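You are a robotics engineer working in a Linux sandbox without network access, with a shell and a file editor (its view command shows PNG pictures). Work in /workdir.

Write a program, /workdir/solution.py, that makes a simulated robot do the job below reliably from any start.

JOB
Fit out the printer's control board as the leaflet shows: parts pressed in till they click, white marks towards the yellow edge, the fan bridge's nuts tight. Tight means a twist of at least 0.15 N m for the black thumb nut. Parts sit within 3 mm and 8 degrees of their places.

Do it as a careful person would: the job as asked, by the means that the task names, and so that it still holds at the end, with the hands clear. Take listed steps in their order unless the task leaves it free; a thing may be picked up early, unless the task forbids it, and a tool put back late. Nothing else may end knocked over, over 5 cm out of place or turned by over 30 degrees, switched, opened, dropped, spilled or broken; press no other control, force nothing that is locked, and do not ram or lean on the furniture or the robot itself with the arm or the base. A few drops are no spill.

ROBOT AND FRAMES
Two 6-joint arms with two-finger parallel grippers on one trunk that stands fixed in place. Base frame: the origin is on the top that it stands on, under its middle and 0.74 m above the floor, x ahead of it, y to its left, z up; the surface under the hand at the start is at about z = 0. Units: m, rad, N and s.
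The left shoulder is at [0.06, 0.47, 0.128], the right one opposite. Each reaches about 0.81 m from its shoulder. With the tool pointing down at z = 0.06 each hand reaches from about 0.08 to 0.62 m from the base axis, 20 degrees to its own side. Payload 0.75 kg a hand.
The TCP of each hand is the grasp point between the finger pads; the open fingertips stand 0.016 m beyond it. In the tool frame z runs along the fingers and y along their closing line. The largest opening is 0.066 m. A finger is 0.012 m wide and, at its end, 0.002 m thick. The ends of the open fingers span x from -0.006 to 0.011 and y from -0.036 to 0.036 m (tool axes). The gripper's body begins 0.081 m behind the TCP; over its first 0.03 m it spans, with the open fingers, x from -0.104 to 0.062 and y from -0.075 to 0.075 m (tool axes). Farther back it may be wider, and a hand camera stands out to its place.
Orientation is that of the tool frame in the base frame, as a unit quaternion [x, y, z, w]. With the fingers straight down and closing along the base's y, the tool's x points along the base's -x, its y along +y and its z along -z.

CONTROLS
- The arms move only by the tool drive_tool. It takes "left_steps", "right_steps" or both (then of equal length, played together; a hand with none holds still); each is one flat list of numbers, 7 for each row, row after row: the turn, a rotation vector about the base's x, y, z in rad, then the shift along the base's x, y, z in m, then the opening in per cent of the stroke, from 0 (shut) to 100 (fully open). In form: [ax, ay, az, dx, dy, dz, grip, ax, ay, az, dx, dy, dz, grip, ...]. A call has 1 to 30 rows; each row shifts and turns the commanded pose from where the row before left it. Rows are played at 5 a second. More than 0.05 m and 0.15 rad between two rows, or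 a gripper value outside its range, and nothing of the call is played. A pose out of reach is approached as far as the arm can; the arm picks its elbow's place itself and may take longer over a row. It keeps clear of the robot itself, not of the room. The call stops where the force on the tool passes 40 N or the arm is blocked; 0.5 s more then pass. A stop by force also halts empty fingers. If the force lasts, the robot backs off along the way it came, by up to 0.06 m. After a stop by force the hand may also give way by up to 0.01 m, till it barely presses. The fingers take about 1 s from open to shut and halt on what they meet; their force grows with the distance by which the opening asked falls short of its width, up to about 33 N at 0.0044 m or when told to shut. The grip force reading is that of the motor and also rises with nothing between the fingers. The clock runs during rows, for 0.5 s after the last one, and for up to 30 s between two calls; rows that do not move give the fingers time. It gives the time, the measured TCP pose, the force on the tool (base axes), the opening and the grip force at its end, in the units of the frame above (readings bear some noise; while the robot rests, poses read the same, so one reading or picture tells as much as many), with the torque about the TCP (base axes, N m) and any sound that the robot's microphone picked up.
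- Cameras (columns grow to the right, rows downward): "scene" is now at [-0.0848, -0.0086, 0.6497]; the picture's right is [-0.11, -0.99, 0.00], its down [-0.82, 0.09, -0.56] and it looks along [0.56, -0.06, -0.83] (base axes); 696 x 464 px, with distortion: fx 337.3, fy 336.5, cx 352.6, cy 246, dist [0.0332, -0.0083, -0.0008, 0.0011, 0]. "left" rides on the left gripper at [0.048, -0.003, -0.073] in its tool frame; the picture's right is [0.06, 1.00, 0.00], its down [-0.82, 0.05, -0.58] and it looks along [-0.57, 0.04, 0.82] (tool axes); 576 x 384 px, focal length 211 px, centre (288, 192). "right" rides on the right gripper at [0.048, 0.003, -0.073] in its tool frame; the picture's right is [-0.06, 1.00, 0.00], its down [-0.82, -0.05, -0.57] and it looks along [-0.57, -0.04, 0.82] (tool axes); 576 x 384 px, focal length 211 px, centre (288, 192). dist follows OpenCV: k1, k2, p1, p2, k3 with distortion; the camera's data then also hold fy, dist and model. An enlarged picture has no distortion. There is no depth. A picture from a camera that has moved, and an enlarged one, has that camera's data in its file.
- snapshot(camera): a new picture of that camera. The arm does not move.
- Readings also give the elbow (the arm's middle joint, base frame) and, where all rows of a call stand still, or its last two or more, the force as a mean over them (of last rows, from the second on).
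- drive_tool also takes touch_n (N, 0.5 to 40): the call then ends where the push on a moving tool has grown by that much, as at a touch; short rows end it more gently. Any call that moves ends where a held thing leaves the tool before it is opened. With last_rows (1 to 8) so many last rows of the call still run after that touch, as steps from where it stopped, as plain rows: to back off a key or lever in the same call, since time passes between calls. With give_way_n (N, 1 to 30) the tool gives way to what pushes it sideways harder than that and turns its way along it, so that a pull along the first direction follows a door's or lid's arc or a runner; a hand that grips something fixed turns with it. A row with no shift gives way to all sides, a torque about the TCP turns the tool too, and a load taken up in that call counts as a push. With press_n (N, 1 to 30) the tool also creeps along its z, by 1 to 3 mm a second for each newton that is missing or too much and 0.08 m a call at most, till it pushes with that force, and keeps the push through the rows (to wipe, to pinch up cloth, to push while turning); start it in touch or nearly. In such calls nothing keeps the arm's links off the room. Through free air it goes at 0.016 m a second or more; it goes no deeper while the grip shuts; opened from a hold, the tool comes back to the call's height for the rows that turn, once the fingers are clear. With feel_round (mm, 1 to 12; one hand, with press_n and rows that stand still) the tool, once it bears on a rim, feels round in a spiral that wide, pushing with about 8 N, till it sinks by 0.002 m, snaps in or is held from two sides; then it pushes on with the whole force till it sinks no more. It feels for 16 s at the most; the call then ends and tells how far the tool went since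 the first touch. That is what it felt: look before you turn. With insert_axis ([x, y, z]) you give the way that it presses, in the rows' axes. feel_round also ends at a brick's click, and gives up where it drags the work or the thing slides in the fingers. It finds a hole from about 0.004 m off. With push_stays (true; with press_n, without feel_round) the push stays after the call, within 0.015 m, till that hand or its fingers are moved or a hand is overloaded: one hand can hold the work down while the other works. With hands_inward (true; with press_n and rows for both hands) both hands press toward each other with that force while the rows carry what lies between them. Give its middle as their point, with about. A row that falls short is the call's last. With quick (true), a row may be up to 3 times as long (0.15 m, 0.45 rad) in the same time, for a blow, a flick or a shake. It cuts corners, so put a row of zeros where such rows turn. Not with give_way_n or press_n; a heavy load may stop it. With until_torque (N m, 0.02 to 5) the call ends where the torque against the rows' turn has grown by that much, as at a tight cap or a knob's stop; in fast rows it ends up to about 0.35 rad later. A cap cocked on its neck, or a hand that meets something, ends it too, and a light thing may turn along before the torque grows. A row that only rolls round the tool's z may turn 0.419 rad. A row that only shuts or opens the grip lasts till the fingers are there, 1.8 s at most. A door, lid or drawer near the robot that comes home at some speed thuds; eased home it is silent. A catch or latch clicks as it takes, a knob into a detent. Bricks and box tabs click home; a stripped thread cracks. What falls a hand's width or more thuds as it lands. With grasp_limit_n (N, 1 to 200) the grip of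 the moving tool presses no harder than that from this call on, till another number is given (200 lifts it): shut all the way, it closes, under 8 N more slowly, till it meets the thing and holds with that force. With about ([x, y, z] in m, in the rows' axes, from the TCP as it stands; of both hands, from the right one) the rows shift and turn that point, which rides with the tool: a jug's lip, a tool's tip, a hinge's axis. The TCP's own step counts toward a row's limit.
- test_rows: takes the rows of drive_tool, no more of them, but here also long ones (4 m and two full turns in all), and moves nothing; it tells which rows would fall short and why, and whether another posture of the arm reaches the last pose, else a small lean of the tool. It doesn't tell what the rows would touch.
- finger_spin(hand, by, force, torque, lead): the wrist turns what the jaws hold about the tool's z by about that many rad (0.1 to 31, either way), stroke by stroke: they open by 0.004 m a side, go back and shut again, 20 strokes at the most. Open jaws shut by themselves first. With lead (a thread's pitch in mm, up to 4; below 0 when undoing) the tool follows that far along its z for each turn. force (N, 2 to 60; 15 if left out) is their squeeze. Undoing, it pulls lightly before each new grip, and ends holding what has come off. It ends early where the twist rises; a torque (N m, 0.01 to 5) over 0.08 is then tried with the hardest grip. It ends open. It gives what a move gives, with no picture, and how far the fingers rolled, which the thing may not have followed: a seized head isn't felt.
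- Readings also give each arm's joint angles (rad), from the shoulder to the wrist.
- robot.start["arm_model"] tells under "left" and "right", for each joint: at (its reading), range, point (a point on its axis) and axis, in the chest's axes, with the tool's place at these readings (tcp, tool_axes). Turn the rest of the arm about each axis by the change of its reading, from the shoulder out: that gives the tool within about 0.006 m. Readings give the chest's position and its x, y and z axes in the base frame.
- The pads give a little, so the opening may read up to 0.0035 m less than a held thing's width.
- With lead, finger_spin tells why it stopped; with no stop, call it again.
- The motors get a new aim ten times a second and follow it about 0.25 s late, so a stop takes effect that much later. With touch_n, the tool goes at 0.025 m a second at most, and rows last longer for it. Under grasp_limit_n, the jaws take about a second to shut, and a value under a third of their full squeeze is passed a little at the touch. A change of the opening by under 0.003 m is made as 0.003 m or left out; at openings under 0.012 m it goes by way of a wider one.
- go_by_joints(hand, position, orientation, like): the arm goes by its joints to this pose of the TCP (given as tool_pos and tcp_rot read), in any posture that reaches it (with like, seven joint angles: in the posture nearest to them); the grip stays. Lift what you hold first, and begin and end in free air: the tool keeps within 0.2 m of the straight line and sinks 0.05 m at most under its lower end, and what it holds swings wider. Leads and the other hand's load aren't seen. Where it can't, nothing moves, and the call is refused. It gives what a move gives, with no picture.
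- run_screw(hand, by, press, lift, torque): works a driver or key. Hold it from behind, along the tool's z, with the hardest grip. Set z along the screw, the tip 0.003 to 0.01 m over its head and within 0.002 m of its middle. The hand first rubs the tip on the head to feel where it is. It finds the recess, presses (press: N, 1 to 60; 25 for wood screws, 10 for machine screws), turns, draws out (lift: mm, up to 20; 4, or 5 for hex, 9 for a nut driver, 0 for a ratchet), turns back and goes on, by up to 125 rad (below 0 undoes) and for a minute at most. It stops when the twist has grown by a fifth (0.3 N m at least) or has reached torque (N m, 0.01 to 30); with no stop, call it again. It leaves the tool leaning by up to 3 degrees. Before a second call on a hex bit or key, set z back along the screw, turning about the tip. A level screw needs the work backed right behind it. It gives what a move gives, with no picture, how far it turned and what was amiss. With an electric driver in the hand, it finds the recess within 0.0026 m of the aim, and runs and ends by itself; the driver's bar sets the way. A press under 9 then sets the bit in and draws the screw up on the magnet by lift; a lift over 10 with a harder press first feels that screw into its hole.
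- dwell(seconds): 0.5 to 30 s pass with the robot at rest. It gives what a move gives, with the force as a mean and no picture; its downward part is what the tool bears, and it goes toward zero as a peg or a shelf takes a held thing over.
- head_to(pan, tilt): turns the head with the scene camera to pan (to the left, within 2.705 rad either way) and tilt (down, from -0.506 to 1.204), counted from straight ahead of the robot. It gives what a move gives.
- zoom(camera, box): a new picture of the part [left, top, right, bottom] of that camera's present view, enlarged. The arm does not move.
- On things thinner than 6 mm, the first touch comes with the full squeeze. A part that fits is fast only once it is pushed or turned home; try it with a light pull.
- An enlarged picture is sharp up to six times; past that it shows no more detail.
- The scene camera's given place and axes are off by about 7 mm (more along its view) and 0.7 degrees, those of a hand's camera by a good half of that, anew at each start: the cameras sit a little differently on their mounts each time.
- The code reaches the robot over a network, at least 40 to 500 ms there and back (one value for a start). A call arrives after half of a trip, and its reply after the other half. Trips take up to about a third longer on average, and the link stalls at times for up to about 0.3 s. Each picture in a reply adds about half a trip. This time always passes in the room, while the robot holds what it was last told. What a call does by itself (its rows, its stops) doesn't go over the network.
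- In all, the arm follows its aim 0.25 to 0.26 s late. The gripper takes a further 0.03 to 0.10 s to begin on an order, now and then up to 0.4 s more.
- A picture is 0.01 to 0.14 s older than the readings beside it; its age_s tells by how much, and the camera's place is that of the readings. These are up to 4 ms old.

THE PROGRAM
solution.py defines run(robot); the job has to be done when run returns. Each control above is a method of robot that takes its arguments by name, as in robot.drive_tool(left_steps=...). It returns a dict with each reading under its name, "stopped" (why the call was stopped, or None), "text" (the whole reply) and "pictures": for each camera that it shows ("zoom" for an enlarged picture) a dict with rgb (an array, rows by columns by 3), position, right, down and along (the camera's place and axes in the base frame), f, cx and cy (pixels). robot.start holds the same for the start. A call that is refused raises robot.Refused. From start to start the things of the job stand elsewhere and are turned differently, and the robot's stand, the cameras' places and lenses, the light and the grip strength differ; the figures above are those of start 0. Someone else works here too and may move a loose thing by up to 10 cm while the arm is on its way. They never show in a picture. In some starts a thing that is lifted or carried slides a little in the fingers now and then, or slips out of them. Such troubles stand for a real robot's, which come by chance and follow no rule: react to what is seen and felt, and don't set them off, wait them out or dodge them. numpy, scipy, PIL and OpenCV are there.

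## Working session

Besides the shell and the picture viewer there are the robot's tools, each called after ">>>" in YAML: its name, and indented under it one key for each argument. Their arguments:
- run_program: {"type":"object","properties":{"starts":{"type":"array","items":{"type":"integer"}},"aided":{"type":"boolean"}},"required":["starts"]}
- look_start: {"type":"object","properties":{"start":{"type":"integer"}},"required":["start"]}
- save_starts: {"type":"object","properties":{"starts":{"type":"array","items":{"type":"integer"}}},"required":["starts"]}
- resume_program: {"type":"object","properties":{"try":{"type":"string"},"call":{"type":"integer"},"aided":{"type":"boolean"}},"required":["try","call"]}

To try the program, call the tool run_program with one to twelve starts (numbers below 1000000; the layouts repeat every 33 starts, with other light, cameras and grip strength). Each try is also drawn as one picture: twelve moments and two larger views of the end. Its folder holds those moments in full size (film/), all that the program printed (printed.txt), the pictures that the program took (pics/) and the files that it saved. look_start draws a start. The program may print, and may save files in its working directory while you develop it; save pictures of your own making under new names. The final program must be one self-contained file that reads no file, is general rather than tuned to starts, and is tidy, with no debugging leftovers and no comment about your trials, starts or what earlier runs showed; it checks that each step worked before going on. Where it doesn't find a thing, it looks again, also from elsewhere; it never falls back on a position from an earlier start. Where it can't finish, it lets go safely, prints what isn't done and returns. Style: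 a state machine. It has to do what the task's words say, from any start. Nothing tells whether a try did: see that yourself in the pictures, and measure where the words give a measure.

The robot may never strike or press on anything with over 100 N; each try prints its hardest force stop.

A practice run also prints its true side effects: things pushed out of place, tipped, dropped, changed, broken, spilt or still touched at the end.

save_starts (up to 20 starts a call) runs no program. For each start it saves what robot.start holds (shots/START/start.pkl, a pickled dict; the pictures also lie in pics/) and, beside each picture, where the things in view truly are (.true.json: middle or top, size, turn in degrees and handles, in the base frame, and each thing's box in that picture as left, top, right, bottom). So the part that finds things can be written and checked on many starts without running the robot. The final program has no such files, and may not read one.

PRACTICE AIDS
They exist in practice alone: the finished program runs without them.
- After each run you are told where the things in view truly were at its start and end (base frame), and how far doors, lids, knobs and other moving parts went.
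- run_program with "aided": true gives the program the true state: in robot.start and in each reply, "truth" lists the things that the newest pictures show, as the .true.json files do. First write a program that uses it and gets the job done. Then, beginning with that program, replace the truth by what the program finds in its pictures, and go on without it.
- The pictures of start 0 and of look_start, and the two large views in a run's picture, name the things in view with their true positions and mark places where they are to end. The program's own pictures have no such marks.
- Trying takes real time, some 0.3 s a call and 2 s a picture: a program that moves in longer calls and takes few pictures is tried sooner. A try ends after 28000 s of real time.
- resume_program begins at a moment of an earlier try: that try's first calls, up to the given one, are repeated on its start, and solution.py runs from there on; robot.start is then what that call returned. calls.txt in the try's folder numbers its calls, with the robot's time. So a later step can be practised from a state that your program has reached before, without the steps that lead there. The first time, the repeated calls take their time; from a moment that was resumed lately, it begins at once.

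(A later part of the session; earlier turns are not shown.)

```bash
cd /workdir; wc -l src/*.py dev/*.py
```

```text
   115 src/10_geometry.py
   145 src/20_shapes.py
   396 src/30_vision.py
   194 src/35_things.py
    79 src/40_kinematics.py
   193 src/50_rig.py
    73 src/55_calibration.py
   126 src/60_room.py
    74 src/65_spots.py
   210 src/70_survey.py
   183 src/75_finder.py
   322 src/80_planner.py
   337 src/90_job.py
    31 dev/basic.py
     4 dev/build.py
    36 dev/cal1.py
   134 dev/core0.py
   127 dev/debug.py
     4 dev/ed.py
    51 dev/fit3.py
    40 dev/fitboard.py
    11 dev/fitboard2.py
    19 dev/fitboard3.py
     9 dev/fitboard4.py
    24 dev/fitfinger.py
    23 dev/fitparts.py
    19 dev/fitparts2.py
    78 dev/h3.py
    55 dev/lib.py
   123 dev/models.py
    13 dev/mont.py
    11 dev/stat.py
    22 dev/x1.py
    25 dev/x2.py
    87 dev/x3.py
    18 dev/x4.py
    14 dev/x5.py
     5 dev/x6.py
  3430 total
```

```bash
cd /workdir; cat src/00_*.py 2>/dev/null; cat src/10_geometry.py src/20_shapes.py
```

```text
"""Fits out the printer's control board as its leaflet shows.

Every part is found in the pictures by matching a solid model of it, picked up as it lies, passed
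from hand to hand till it is held from its top, steered over its socket by the hand's camera and
pressed home. Lengths are in mm, angles in rad; a pose is a 4 x 4 matrix.
"""
import contextlib
import functools
import itertools
import os
from dataclasses import dataclass, field

os.environ.setdefault("OPENBLAS_NUM_THREADS", "1")

import cv2
import numpy as np
from scipy.spatial import ConvexHull
from scipy.spatial.transform import Rotation

cv2.setNumThreads(1)
RANDOM = np.random.default_rng(0)
X, Y, Z = np.eye(3)
DEG = np.pi / 180


# ---------------------------------------------------------------------------------------------
# Geometry
# ---------------------------------------------------------------------------------------------

def turn(vector):
    """Rotation matrix of a rotation vector."""
    return cv2.Rodrigues(np.asarray(vector, float))[0]


def turn_vector(R):
    """Rotation vector of a rotation matrix."""
    return Rotation.from_matrix(R).as_rotvec()


def angle_between(A, B):
    """Angle between the orientations of two poses."""
    return float(np.arccos(np.clip((np.sum(A[:3, :3] * B[:3, :3]) - 1) / 2, -1, 1)))


def pose(R=None, at=(0, 0, 0)):
    T = np.eye(4)
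    if R is not None:
        T[:3, :3] = R
    T[:3, 3] = at
    return T


def shift(by):
    return pose(None, by)


def inverse(T):
    return pose(T[:3, :3].T, -T[:3, :3].T @ T[:3, 3])


def carry(T, points):
    """The points, moved by the pose."""
    return np.asarray(points, float) @ T[:3, :3].T + T[:3, 3]


def nudge(step, pivot):
    """Pose that turns by step[:3] about the pivot and shifts by step[3:]."""
    R = turn(step[:3])
    return pose(R, pivot - R @ pivot + step[3:])


def gap(A, B, point=(0, 0, 0)):
    """Turn and shift that take pose A to pose B, the shift taken at a point that rides on them."""
    return np.r_[turn_vector(B[:3, :3] @ A[:3, :3].T), carry(B, point) - carry(A, point)]


def lever(arm):
    """Matrix that takes a turn and shift at one point to the turn and shift at a point `arm` away from it."""
    M = np.eye(6)
    M[3:, :3] = np.cross(arm, np.eye(3))
    return M


def twice(R):
    """A rotation, applied to both the turn and the shift of a small move."""
    return np.kron(np.eye(2), R[:3, :3])


def unit(v):
    v = np.asarray(v, float)
    return v / (np.linalg.norm(v, axis=-1, keepdims=True) + 1e-12)


def norm(v):
    return float(np.linalg.norm(v))


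def frame(z, y):
    """Orientation with this z axis, and its y axis as near to y as can be."""
    z = unit(z)
    x = unit(np.cross(y, z))
    return np.c_[x, np.cross(z, x), z]


def facing(z):
    """Some orientation with this z axis."""
    return frame(z, X if abs(unit(z)[0]) < 0.8 else Y)


def align(a, b):
    """Smallest rotation that takes direction a to direction b."""
    axis = np.cross(unit(a), unit(b))
    return turn(unit(axis) * np.arctan2(norm(axis), unit(a) @ unit(b)))


# ---------------------------------------------------------------------------------------------
# Solid models
# ---------------------------------------------------------------------------------------------

# Hue in degrees, its spread, and the saturation from which the colour counts.
HUES = {"red": (0, 12, 0.36), "orange": (26, 8, 0.48), "gold": (47, 9, 0.48), "green": (134, 12, 0.33),
        "board": (146, 16, 0.33), "teal": (182, 11, 0.48), "blue": (216, 15, 0.42), "purple": (268, 20, 0.3)}
COLOURS = list(HUES) + ["black", "white", "metal"]


def block(x, y, z, colour, rounding=0.0):
    """A box; each of x, y, z is a (from, to) pair, or a width about zero."""
    spans = [(-s / 2, s / 2) if np.isscalar(s) else s for s in (x, y, z)]
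    return np.array(list(itertools.product(*spans)), float), colour, rounding


def about(middle, width):
    return middle - width / 2, middle + width / 2


def column(x, y, radius, z, colour, sides=12, phase=0.0):
    angles = phase + np.arange(sides) * 2 * np.pi / sides
    return np.array([[x + radius * np.cos(a), y + radius * np.sin(a), h] for a in angles for h in z]), colour, 0.0


@dataclass
class Sight:
    """What an eye sees of a shape: points on its edges and points on its faces."""
    edge: np.ndarray
    tangent: np.ndarray
    edge_weight: np.ndarray
    face: np.ndarray
    colour: np.ndarray
    face_area: float
    outward: np.ndarray  # where an edge point goes if the solid looks thicker than it is


class Shape:
    """A union of convex solids, each given as (corners, colour, radius of its edges)."""

    def __init__(self, solids, spacing=1.0):
        self.solids, self.spacing = solids, spacing
        planes, self.first, colours, samples, offset = [], [], [], [], 0
        for corners, colour, rounding in solids:
            faces = ConvexHull(corners).equations
            faces = faces[np.unique(np.round(faces, 5), axis=0, return_index=True)[1]]
            on = np.abs(corners @ faces[:, :3].T + faces[:, 3]) < 1e-4
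            for a, b in itertools.combinations(range(len(faces)), 2):
                ends = np.flatnonzero(on[:, a] & on[:, b])
                if len(ends) == 2:
                    n = int(norm(corners[ends[0]] - corners[ends[1]]) / spacing + 0.45)
                    samples += [(*(ends + offset), len(planes) + a, len(planes) + b, (k + 0.5) / n, rounding)
                                for k in range(n)]
            self.first.append(len(planes))
            planes += list(faces)
            colours += [COLOURS.index(colour)] * len(faces)
            offset += len(corners)
        samples = np.array(samples)
        self.planes, self.plane_colour = np.array(planes), np.array(colours)
        self.owner = np.repeat(np.arange(len(solids)), np.diff(self.first + [len(planes)]))
        self.corners = np.vstack([solid[0] for solid in solids])
        self.ends, self.sides = samples[:, :2].astype(int), samples[:, 2:4].astype(int)
        self.share, self.rounding = samples[:, 4:5], samples[:, 5]
        start, end = self.corners[self.ends[:, 0]], self.corners[self.ends[:, 1]]
        self.points, self.tangents = start + self.share * (end - start), unit(end - start)
        self.hull = self.corners[ConvexHull(self.corners).vertices]
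        self.low, self.high = self.hull.min(0), self.hull.max(0)
        self.middle = (self.low + self.high) / 2
        self.radius = float(np.linalg.norm(self.hull - self.middle, axis=1).max())
        self.templates = {}
        spans = list(zip(self.first, self.first[1:] + [len(planes)]))
        self.spans, most = spans, max(b - a for a, b in spans)
        self.walls = np.array([self.planes[np.resize(np.arange(a, b), most)] for a, b in spans], "f").transpose(1, 0, 2)

    def distance(self, points):
        """How far points lie outside the shape, at least; below zero they are inside."""
        flat = np.reshape(points, (-1, 3)).astype("f")
        heights = self.walls[..., :3] @ flat.T + self.walls[..., 3:]
        return heights.max(0).min(0).reshape(np.shape(points)[:-1])

    def cast(self, eye, rays):
        """For rays from the eye: how many ray lengths away they hit, and which plane (-1: none)."""
        slope = self.planes[:, :3].astype("f") @ rays.T.astype("f")
        slope[slope == 0] = 1e-9
        t = -(self.planes[:, :3] @ eye + self.planes[:, 3]).astype("f")[:, None] / slope
        entering = slope < 0
        t_in, t_out = np.where(entering, t, -np.inf), np.where(entering, np.inf, t)
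        enter = np.array([t_in[a:b].max(0) for a, b in self.spans])
        leave = np.array([t_out[a:b].min(0) for a, b in self.spans])
        enter[(enter >= leave) | (enter <= 0)] = np.inf
        depth = enter.min(0)
        hit = (t_in == depth) & (self.owner[:, None] == enter.argmin(0))
        return depth, np.where(np.isfinite(depth), hit.argmax(0), -1)

    def sight(self, eye, rays, area, wanted=None, most=700):
        """Visible edge points and, where the rays hit, face points; `wanted` filters both."""
        towards = self.points - eye
        distance = np.linalg.norm(towards, axis=1)
        towards /= distance[:, None]
        na, nb = self.planes[self.sides[:, 0], :3], self.planes[self.sides[:, 1], :3]
        front_a, front_b = (na * towards).sum(1) < 0, (nb * towards).sum(1) < 0
        outline = front_a != front_b
        length = np.sqrt(np.maximum(0, 1 - (self.tangents * towards).sum(1) ** 2))
        k = np.flatnonzero((front_a | front_b) & (outline | ((na * nb).sum(1) < 0.8)) & (length > 0.3))
        if wanted is not None:
            k = k[wanted(self.points[k])]
        thinning = max(1.0, len(k) / most)
        k = k[(np.arange(int(len(k) / thinning)) * thinning).astype(int)]
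        out = (na + nb)[k]
        across = unit(np.cross(self.tangents[k], towards[k]))
        across *= np.sign((out * across).sum(1) + 1e-9)[:, None]
        probes = [(self.points[k] + side * across - eye) / distance[k, None] for side in (-0.12, 0.12)]
        depth, plane = self.cast(eye, np.vstack(probes + [rays]))
        n = len(k)
        inner, outer, hit = plane[:n], plane[n:2 * n], plane[2 * n:] >= 0
        own = self.owner[self.sides[k, 0]]
        seen = np.minimum(depth[:n], depth[n:2 * n]) > distance[k] - 1.0
        seen &= ((inner >= 0) & (self.owner[inner] == own)) | ((outer >= 0) & (self.owner[outer] == own))
        alike = (inner >= 0) & (outer >= 0) & (self.plane_colour[inner] == self.plane_colour[outer])
        seen &= ~(alike & ((self.planes[inner, :3] * self.planes[outer, :3]).sum(1) > 0.9))
        inset = np.where(outline[k, None], (np.maximum((out * across).sum(1), 1) - 1)[:, None] * across, 0.29 * out)
        edge = self.points[k] - self.rounding[k, None] * inset
        weight = np.where(alike, 0.45, 1.0) * length[k] * self.spacing * thinning
        face, colour = eye + rays[hit] * depth[2 * n:][hit, None], self.plane_colour[plane[2 * n:][hit]]
        if wanted is not None and len(face):
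            keep = wanted(face)
            face, colour = face[keep], colour[keep]
        return Sight(edge[seen], self.tangents[k][seen], weight[seen], face, colour, area, (across * outline[k, None])[seen])

    def rays_from(self, eye, count):
        """A grid of about `count` rays over the shape, and the area that each stands for."""
        R = facing(self.middle - eye)
        distance = norm(self.middle - eye)
        local = (self.hull - eye) @ R
        spread = local[:, :2] / local[:, 2:] * distance
        return ray_grid(spread.min(0), spread.max(0), distance, count, R)


def ray_grid(low, high, distance, count, R):
    """Rays through a rectangle at this distance along R's z axis, on a staggered grid."""
    k = np.arange(count) + 0.5
    grid = low + np.c_[k / count, (k * 0.6180339887) % 1] * (high - low)
    return unit(np.c_[grid, np.full(count, distance)]) @ R.T, float(np.prod(high - low)) / count
```

```bash
cd /workdir; cat src/30_vision.py
```

```text
# ---------------------------------------------------------------------------------------------
# Matching models to pictures
# ---------------------------------------------------------------------------------------------

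def ramp(value, middle, width):
    return np.clip((value - middle) / width + 0.5, 0, 1)


def colour_maps(rgb):
    """For each colour, how much every pixel looks like it; in `rgb`, a lit white is about 1."""
    hue, saturation, value = cv2.split(cv2.cvtColor(np.ascontiguousarray(rgb, "f") + 0.02, cv2.COLOR_RGB2HSV))
    maps = [np.exp(-0.5 * (((hue - h + 180) % 360 - 180) / spread) ** 4 / 4) * ramp(saturation, least, 0.2)
            * ramp(value, 0.08, 0.06) for h, spread, least in HUES.values()]
    plain = 1 - ramp(saturation, 0.33, 0.2)
    dark = 1 - ramp(value, 0.52, 0.3)
    return np.array(maps + [dark * np.maximum(plain, 1 - ramp(value, 0.15, 0.1)),
                            plain * ramp(value, 0.3, 0.3), 0.5 + 0.2 * plain], "f")


class Picture:
    """A pinhole picture, balanced to white, with the pose of its camera in the base frame."""

    def __init__(self, rgb, focal, centre, camera):
        self.rgb, self.focal, self.centre, self.camera = rgb, float(focal), np.array(centre, float), camera
        self.size = np.array(rgb.shape[1::-1])
        self._tone = None

    @classmethod
    def of(cls, shot, white):
        u, _, vt = np.linalg.svd(np.c_[shot["right"], shot["down"], shot["along"]])
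        rgb = shot["rgb"]
        if "dist" in shot:
            lens = np.array([[shot["f"], 0, shot["cx"]], [0, shot["fy"], shot["cy"]], [0, 0, 1.0]])
            pinhole = lens.copy()
            pinhole[1, 1] = shot["f"]
            rgb = cv2.undistort(rgb, lens, np.array(shot["dist"], float), None, pinhole)
        return cls(rgb.astype("f") / np.asarray(white, "f"), shot["f"], (shot["cx"] - 0.5, shot["cy"] - 0.5),
                   pose(u @ vt, 1000 * np.array(shot["position"])))

    @property
    def tone(self):
        """The picture with its shadows lifted, for finding edges."""
        if self._tone is None:
            self._tone = cv2.GaussianBlur(np.sqrt(self.rgb + 0.02) * 230, (0, 0), 0.8)
        return self._tone

    def project(self, points):
        """Pixels of points in the camera's frame."""
        return self.focal * points[..., :2] / np.maximum(points[..., 2:], 1.0) + self.centre

    def ray(self, pixel):
        pixel = np.asarray(pixel, float)
        return unit(np.concatenate([(pixel - self.centre) / self.focal, np.ones(pixel.shape[:-1] + (1,))], -1))

    def shows(self, points, margin=3):
        pixel = self.project(points)
        return (points[..., 2] > 15) & np.all((pixel >= margin) & (pixel <= self.size - 1 - margin), axis=-1)

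    def scaled(self, factor):
        size = np.maximum(8, np.round(self.size * factor)).astype(int)
        factor = size[0] / self.size[0]
        rgb = cv2.resize(self.rgb, None, fx=factor, fy=factor, interpolation=cv2.INTER_AREA)
        return Picture(rgb, self.focal * factor, (self.centre + 0.5) * factor - 0.5, self.camera)

    def window(self, target, half_width, scale):
        """A square picture that looks straight at a point of the camera's frame, `scale` pixels to the mm."""
        focal, half = scale * norm(target), int(half_width * scale)
        source = self.scaled(1.5 * focal / self.focal) if focal < 0.6 * self.focal else self
        R = align(Z, target)
        lens = [np.array([[f, 0, c[0]], [0, f, c[1]], [0, 0, 1.0]])
                for f, c in ((source.focal, source.centre), (focal, (half, half)))]
        rgb = cv2.warpPerspective(source.rgb, lens[0] @ R @ np.linalg.inv(lens[1]), (2 * half + 1,) * 2,
                                  flags=cv2.INTER_LINEAR | cv2.WARP_INVERSE_MAP, borderMode=cv2.BORDER_REPLICATE)
        return Picture(rgb, focal, (half, half), self.camera @ pose(R)), pose(R)


class Cues:
    """Maps that score a model's face points by their colour and its edge points by their direction."""
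    BINS = 12

    def __init__(self, picture, surroundings=True):
        self.picture = picture
        likeness = colour_maps(picture.rgb)
        telling = 1.0
        if surroundings:
            cell = np.clip(np.sqrt(picture.rgb) * 17, 0, 19).astype(int) @ np.array([400, 20, 1])
            rim = np.ones(cell.shape, bool)
            rim[len(rim) // 7:-(len(rim) // 7), len(rim) // 7:-(len(rim) // 7)] = False
            telling = 1 / (1 + 150 * np.bincount(cell[rim], minlength=8000)[cell] / rim.sum())
        colour = likeness * telling - 0.7 * (1 - likeness)
        colour[COLOURS.index("metal")] = likeness[COLOURS.index("metal")] - 0.6
        tone = np.sqrt(picture.rgb + 0.02) * 230
        gx, gy = cv2.Sobel(tone, -1, 1, 0) / 8, cv2.Sobel(tone, -1, 0, 1) / 8
        xx, xy, yy = (np.einsum("ijk,ijk->ij", a, b) for a, b in ((gx, gx), (gx, gy), (gy, gy)))
        total = xx + yy + 1e-6
        strength = total / (total + 40)
        edges = []
        for a in np.arange(self.BINS) * np.pi / self.BINS:
            s, c = np.float32(np.sin(a)), np.float32(np.cos(a))
            share = (xx * s * s - 2 * xy * s * c + yy * c * c) / total
            share *= share
            edges.append(strength * share * share - 0.22)
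        self.sharp = np.concatenate([colour, edges]).astype("f")
        self._blurred = {}

    def maps(self, blur):
        if blur not in self._blurred:
            maps = np.array([cv2.GaussianBlur(m, (0, 0), blur) for m in self.sharp])
            maps[len(COLOURS):] = (maps[len(COLOURS):] + 0.22) * np.sqrt(max(1.0, blur)) - 0.22
            maps[:, [0, -1]], maps[:, :, [0, -1]] = 0, 0
            self._blurred[blur] = maps
        return self._blurred[blur]

    def layers(self, colours, directions):
        """Map index of face points with these colours, then of edge points with these directions."""
        bins = np.round(directions * self.BINS / np.pi).astype(int) % self.BINS + len(COLOURS)
        return np.concatenate([np.broadcast_to(colours, bins.shape[:-1] + colours.shape[-1:]), bins], -1)

    def lookup(self, blur, layers, u, v):
        maps = self.maps(blur)
        _, rows, columns = maps.shape
        u, v = np.clip(u + 0.5, 0, columns - 1).astype(np.int32), np.clip(v + 0.5, 0, rows - 1).astype(np.int32)
        return maps.ravel().take((layers * (rows * columns)).astype(np.int32) + v * columns + u)

    def scorer(self, T, sight):
        """A function that scores small moves (turns about a pivot, shifts) of the model at pose T."""
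        picture = self.picture
        edge = carry(T, sight.edge)
        along = picture.project(edge + sight.tangent @ T[:3, :3].T) - picture.project(edge)
        layers = self.layers(sight.colour, np.arctan2(along[:, 1], along[:, 0]))
        points = np.vstack([carry(T, sight.face), edge])
        weight = np.r_[np.full(len(sight.face), sight.face_area), EDGE_WORTH * sight.edge_weight].astype("f")

        def score(steps, pivot, blur):
            R = Rotation.from_rotvec(steps[:, :3]).as_matrix().astype("f")
            moved = R @ (points - pivot).T.astype("f") + (pivot + steps[:, 3:]).astype("f")[:, :, None]
            scale = np.float32(picture.focal) / np.maximum(moved[:, 2], 1)
            u, v = (moved[:, k] * scale + np.float32(picture.centre[k]) for k in (0, 1))
            return self.lookup(blur, layers, u, v) @ weight / weight.sum(), float(weight.sum())

        return score


EDGE_WORTH = 4.0  # mm2 of matching face that one mm of matching edge is worth
EDGE_BIAS = 0.12  # mm by which blur and glare may shift an outline


@dataclass
class Fit:
    """A model's pose in a camera's frame, with the evidence for it."""
    pose: np.ndarray
    edges: float = 0.0      # share of its visible edges that the picture has
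    colour: float = 0.0     # share of its visible faces that have their colour
    score: float = 0.0      # evidence in all, to rank poses of one model in one picture
    seen: float = 0.0       # mm of visible edge
    information: np.ndarray = field(default_factory=lambda: np.zeros((6, 6)))
    pull: np.ndarray = field(default_factory=lambda: np.zeros(6))  # of the picture on the pose, against the prior

    @property
    def good(self):
        return self.seen > 20 and (self.edges > 0.55 or self.edges > 0.4 and self.edges + self.colour > 0.9)

    @property
    def covariance(self):
        """Of the turn about the fit's pivot and of the shift, in the model's axes."""
        return np.linalg.inv(self.information + np.diag([4.0] * 3 + [1e-3] * 3))


class Matcher:
    """Fits one shape to one picture. `hidden` are (shape, pose in the camera's frame) that may cover it."""

    def __init__(self, picture, shape, near, hidden=(), margin=10.0):
        self.picture, self.shape, self.hidden = picture, shape, hidden
        self.large = shape.radius > 60
        if self.large:
            self.coarse, self.to_coarse = picture.scaled(min(1.0, 260 / picture.size[0])), np.eye(4)
        else:
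            self.coarse, from_coarse = picture.window(near, shape.radius + margin, 2.0)
            self.to_coarse = inverse(from_coarse)
        self.cues = Cues(self.coarse, surroundings=not self.large)

    def sight(self, T, faces, edges):
        eye = inverse(T)[:3, 3]

        def wanted(points):
            points = carry(T, points)
            keep = self.picture.shows(points)
            for shape, place in self.hidden:
                k = np.flatnonzero(keep & shape_may_cover(shape, place, points))
                if len(k):
                    keep[k] = shape.cast(inverse(place)[:3, 3], points[k] @ place[:3, :3])[0] > 0.995
            return keep

        if self.large:
            distance = norm(carry(T, self.shape.middle))
            low, high = [(self.picture.size * s - self.picture.centre) / self.picture.focal * distance for s in (0, 1)]
            corners = carry(T, self.shape.hull)
            if corners[:, 2].min() > 15:
                spread = corners[:, :2] / corners[:, 2:] * distance
                low, high = np.maximum(low, spread.min(0)), np.minimum(high, spread.max(0))
            rays, area = ray_grid(low, np.maximum(high, low + 1), distance, 2 * faces, T[:3, :3].T)
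        else:
            rays, area = self.shape.rays_from(eye, faces)
        return self.shape.sight(eye, rays, area, wanted, edges)

    def search(self, T, pivot, spread, rounds=(2.0, 2.0, 1.2, 1.2, 0.7), count=150):
        """Seeks the best pose near T. `spread` is the doubt in turn about the pivot and in shift."""
        sight = self.sight(T, 260, 320)
        if len(sight.edge) < 8:
            return T
        start = self.to_coarse @ T
        score, centre = self.cues.scorer(start, sight), carry(start, pivot)
        root = twice(start) @ spread
        pixel = norm(centre) / self.coarse.focal
        reach = np.sqrt((root[3:5] ** 2).sum(1)).max()
        mean, scatter = np.zeros(6), np.eye(6)
        if reach > 2 * pixel:
            line = np.linspace(-2.5, 2.5, int(np.clip(5 * reach / (2 * pixel), 5, 31)) | 1)
            across = np.linalg.svd(root[3:5])[2][:2]
            tries = np.array(list(itertools.product(line, line))) @ across
            mean = tries[np.argmax(score(tries @ root.T, centre, rounds[0])[0] - 0.004 * (tries ** 2).sum(1))]
            scatter -= across.T @ across * (1 - min(1.0, 2.5 * pixel / reach))
        for blur in rounds:
            tries = mean + RANDOM.normal(size=(count, 6)) @ scatter.T
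            tries[0] = mean
            order = np.argsort(0.002 * (tries ** 2).sum(1) - score(tries @ root.T, centre, blur)[0])
            best, weight = tries[order[:count // 10]], np.linspace(2, 0.2, count // 10)
            drift = best - mean
            mean = weight @ best / weight.sum()
            scatter = np.linalg.cholesky(0.75 * (drift.T * weight) @ drift / weight.sum() + 0.2 * scatter @ scatter.T
                                         + 1e-6 * np.eye(6))
        return inverse(self.to_coarse) @ nudge(root @ mean, centre) @ start

    def edge_offsets(self, T, sight, reach):
        """Seeks each edge point's edge across its direction: the normals, offsets in pixels and contrasts."""
        picture, points = self.picture, carry(T, sight.edge)
        pixel = picture.project(points)
        along = unit(picture.project(points + 0.1 * sight.tangent @ T[:3, :3].T) - pixel)
        normal = np.c_[-along[:, 1], along[:, 0]]
        step = max(0.6, reach / 9)
        offsets = np.arange(-int(reach / step) - 2, int(reach / step) + 3) * step
        line = (pixel[:, None] + offsets[None, :, None] * normal[:, None]).astype("f")
        stride = max(1.3, 0.25 * picture.focal / points[:, 2].mean())
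        profiles = [cv2.remap(picture.tone, line + (s * stride * along[:, None]).astype("f"), None, cv2.INTER_LINEAR,
                              borderMode=cv2.BORDER_REPLICATE) for s in (-1, 0, 1)]
        mean = sum(profiles) / 3
        rise, aslant = (mean[:, 2:] - mean[:, :-2]) / (2 * step), (profiles[2] - profiles[0])[:, 1:-1] / (2 * stride)
        contrast = np.sqrt(np.einsum("ijk,ijk->ij", rise, rise))
        clean = contrast - 1.5 * np.sqrt(np.einsum("ijk,ijk->ij", aslant, aslant))
        offsets = offsets[1:-1]
        peak = (contrast[:, 1:-1] >= contrast[:, :-2]) & (contrast[:, 1:-1] >= contrast[:, 2:])
        merit = peak * np.sqrt(np.clip(clean[:, 1:-1], 0, 25)) * np.exp(-(offsets[1:-1] / reach) ** 2)
        row, k = np.arange(len(pixel)), merit.argmax(1) + 1
        a, b, c = contrast[row, k - 1], contrast[row, k], contrast[row, k + 1]
        offset = offsets[k] + step * np.clip(0.5 * (a - c) / (a - 2 * b + c - 1e-6), -0.5, 0.5)
        return normal, offset, np.where(merit.max(1) > 0, clean[row, k], 0) * picture.shows(points)

    def jacobian(self, T, points, normal, pivot):
        """Pixels that edge points move along their normals per turn about the pivot and shift, in model axes."""
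        seen = carry(T, points)
        depth = seen[:, 2:]
        pull = self.picture.focal * np.c_[normal / depth, -(normal * seen[:, :2]).sum(1)[:, None] / depth ** 2]
        pull = pull @ T[:3, :3]
        return np.c_[np.cross(points - pivot, pull), pull]

    def refine(self, T, pivot, spread, prior=None, reaches=(1.2, 0.7, 0.4), most=700):
        """Draws the model's edges onto the picture's. `reaches` are in mm; the pose `prior` holds it lightly."""
        prior = T if prior is None else prior
        hold = np.diag([0.0] * 6 + [EDGE_BIAS ** -2])
        hold[:6, :6] = np.linalg.inv(spread @ spread.T)
        scale = self.picture.focal / norm(carry(T, pivot))
        sight = None
        for n, reach in enumerate(reaches):
            if n % 2 == 0:
                sight = self.sight(T, 300 if n >= len(reaches) - 2 else 1, most)
            if len(sight.edge) < 8:
                return Fit(T)
            reach = max(reach * scale, 1.5 + reach * 1.5)
            for _ in range(2):
                normal, offset, contrast = self.edge_offsets(T, sight, reach)
                J = self.jacobian(T, sight.edge, normal, pivot)
                J = np.c_[J, (J[:, 3:] * sight.outward).sum(1)]
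                found = np.clip((contrast - 0.7) / 2.5, 0, 1)
                trust = found * sight.edge_weight / (3 * max(1.0, 0.12 * scale) ** 2)
                back, step = np.r_[gap(np.eye(4), inverse(T) @ prior, pivot), 0], np.zeros(7)
                for width in (0.6, 0.35, 0.22, 0.22):
                    weight = trust / (1 + ((offset - J @ step) / (width * reach)) ** 2) ** 2
                    information = (J.T * weight) @ J
                    step = np.linalg.solve(information + hold, (J.T * weight) @ offset + hold @ back)
                T = T @ nudge(step[:6], pivot)
        information = information[:6, :6] - np.outer(information[6, :6], information[6, :6]) / (information + hold)[6, 6]
        match = found * np.exp(-0.5 * ((offset - J @ step) / max(0.7, 0.14 * scale)) ** 2)
        pixel = self.coarse.project(carry(self.to_coarse @ T, sight.face))
        colour = self.cues.lookup(0.7, sight.colour, pixel[:, 0], pixel[:, 1])
        length = sight.edge_weight.sum()
        return Fit(T, float(match @ sight.edge_weight / length), float(np.mean(colour > -0.2)) if len(colour) else 0.0,
                   float(colour.sum() * sight.face_area + EDGE_WORTH * (match - 0.35) @ sight.edge_weight),
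                   float(length), information, (hold @ (step - back))[:6])

    def track(self, T, spread, pivot=None, tries=3, enough=0.7):
        """The best fit near the expected pose T."""
        pivot = self.shape.middle if pivot is None else pivot
        fits = [self.refine(T, pivot, spread)]
        for _ in range(tries):
            if len(fits) > 1 and max(fits, key=lambda fit: fit.score).edges > enough:
                break
            fits.append(self.refine(self.search(T, pivot, spread), pivot, spread, T))
        return max(fits, key=lambda fit: fit.score)

    def templates(self, distance):
        """The shape as seen from all round: per view its orientation, flat points, colours, directions, weights."""
        key = 170.0 if distance < 350 else 750.0
        if key not in self.shape.templates:
            views = []
            for k in np.arange(110) + 0.5:
                height, bearing = 1 - k / 55, k * 2.399963
                flat = np.sqrt(1 - height ** 2)
                R = facing([flat * np.cos(bearing), flat * np.sin(bearing), height]).T
                eye = self.shape.middle - key * R[2]
                sight = self.shape.sight(eye, *self.shape.rays_from(eye, 70), most=150)
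                local = (np.vstack([sight.face, sight.edge]) - eye) @ R.T
                along = sight.tangent @ R.T
                weight = np.r_[np.full(len(sight.face), sight.face_area), EDGE_WORTH * sight.edge_weight]
                views.append((R, (key * (local[:, 0] + 1j * local[:, 1]) / local[:, 2]).astype("F"), sight.colour,
                              np.arctan2(along[:, 1], along[:, 0]), weight.astype("f")))
            self.shape.templates[key] = views
        return self.shape.templates[key]

    def recognise(self, symmetry, slack=2.0, keep=10):
        """Fits the shape, in any orientation, to what lies in the middle of the window. The best come first."""
        distance = self.coarse.focal / 2.0
        rolls = np.arange(24) * np.pi / 12
        line = np.arange(-slack, slack + 0.1, 2.0)
        shifts = (line[:, None] + 1j * line).ravel().astype("F")
        guesses = []
        for R, flat, colours, directions, weight in self.templates(distance):
            body = colours == np.bincount(colours).argmax()
            offset = flat[:len(colours)][body].mean()
            spots = 2.0 * (np.exp(1j * rolls).astype("F")[:, None, None] * (flat - offset) + shifts[:, None])
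            layers = self.cues.layers(colours, directions + rolls[:, None])[:, None]
            half = np.float32(self.coarse.centre[0])
            scores = self.cues.lookup(2.0, layers, spots.real + half, spots.imag + half) @ weight
            for k in np.argsort(-scores.max(1))[:3]:
                at = shifts[scores[k].argmax()] - np.exp(1j * rolls[k]) * offset
                guesses.append((scores[k].max(), turn(rolls[k] * Z) @ R, [at.real, at.imag, distance]))
        chosen = []
        for _, R, at in sorted(guesses, key=lambda guess: -guess[0]):
            T = inverse(self.to_coarse) @ pose(R, at) @ shift(-self.shape.middle)
            if all(angle_between(T @ S, other) > 28 * DEG for other in chosen for S in symmetry):
                chosen.append(T)
                if len(chosen) == keep:
                    break
        return chosen


def patch_near(picture, colour, near, reach):
    """The middle of the largest patch of a colour near a point of the camera's frame, and its area."""
    window, from_window = picture.window(near, reach, 2.0)
    mask = cv2.GaussianBlur(Cues(window).sharp[COLOURS.index(colour)], (0, 0), 1.5) > 0.1
    count, _, stats, middles = cv2.connectedComponentsWithStats(mask.astype("u1"))
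    if count < 2:
        return near, 0.0
    k = 1 + np.argmax(stats[1:, 4] * np.exp(-((middles[1:] - window.centre) ** 2).sum(1) / 2 / 24 ** 2))
    return from_window[:3, :3] @ window.ray(middles[k]) * norm(near), stats[k, 4] / 4


def locate(picture, kind, near, hidden):
    """The best fit of a kind of part, in any orientation, at a patch of its colour."""
    shape, fits = kind.shape, []
    matcher = Matcher(picture, shape, near, hidden)
    for T in matcher.recognise(kind.symmetry):
        spread = doubt(0.16, 1.5, T, 0.04 * norm(near))
        T = matcher.search(T, shape.middle, spread, (2.0, 1.2, 1.2, 0.7), 100)
        fits.append(matcher.refine(T, shape.middle, spread, most=400))
    fits = sorted(fits, key=lambda fit: -fit.score)[:2]
    guesses = [fit.pose @ S for fit in fits for S in (np.eye(4), kind.flip) if S is not None]
    fits += [matcher.track(T, doubt(0.07, 1.0, T, 0.03 * norm(near)), tries=1) for T in guesses]
    return max(fits, key=lambda fit: fit.score)


def shape_may_cover(shape, place, points):
    """Whether the rays to these points of the camera's frame pass the shape's bounding sphere."""
    middle = carry(place, shape.middle)
    rays = unit(points)
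    return np.linalg.norm(middle - (rays @ middle)[:, None] * rays, axis=1) < shape.radius


def doubt(angle, distance, T=None, depth=None):
    """Spread of a pose in model axes; with `depth`, that is the doubt along the camera's line of sight."""
    spread = np.diag([angle] * 3 + [distance] * 3).astype(float)
    if depth is not None:
        ray = unit(inverse(T)[:3, 3])
        spread[3:, 3:] += (depth - distance) * np.outer(ray, ray)
    return spread
```

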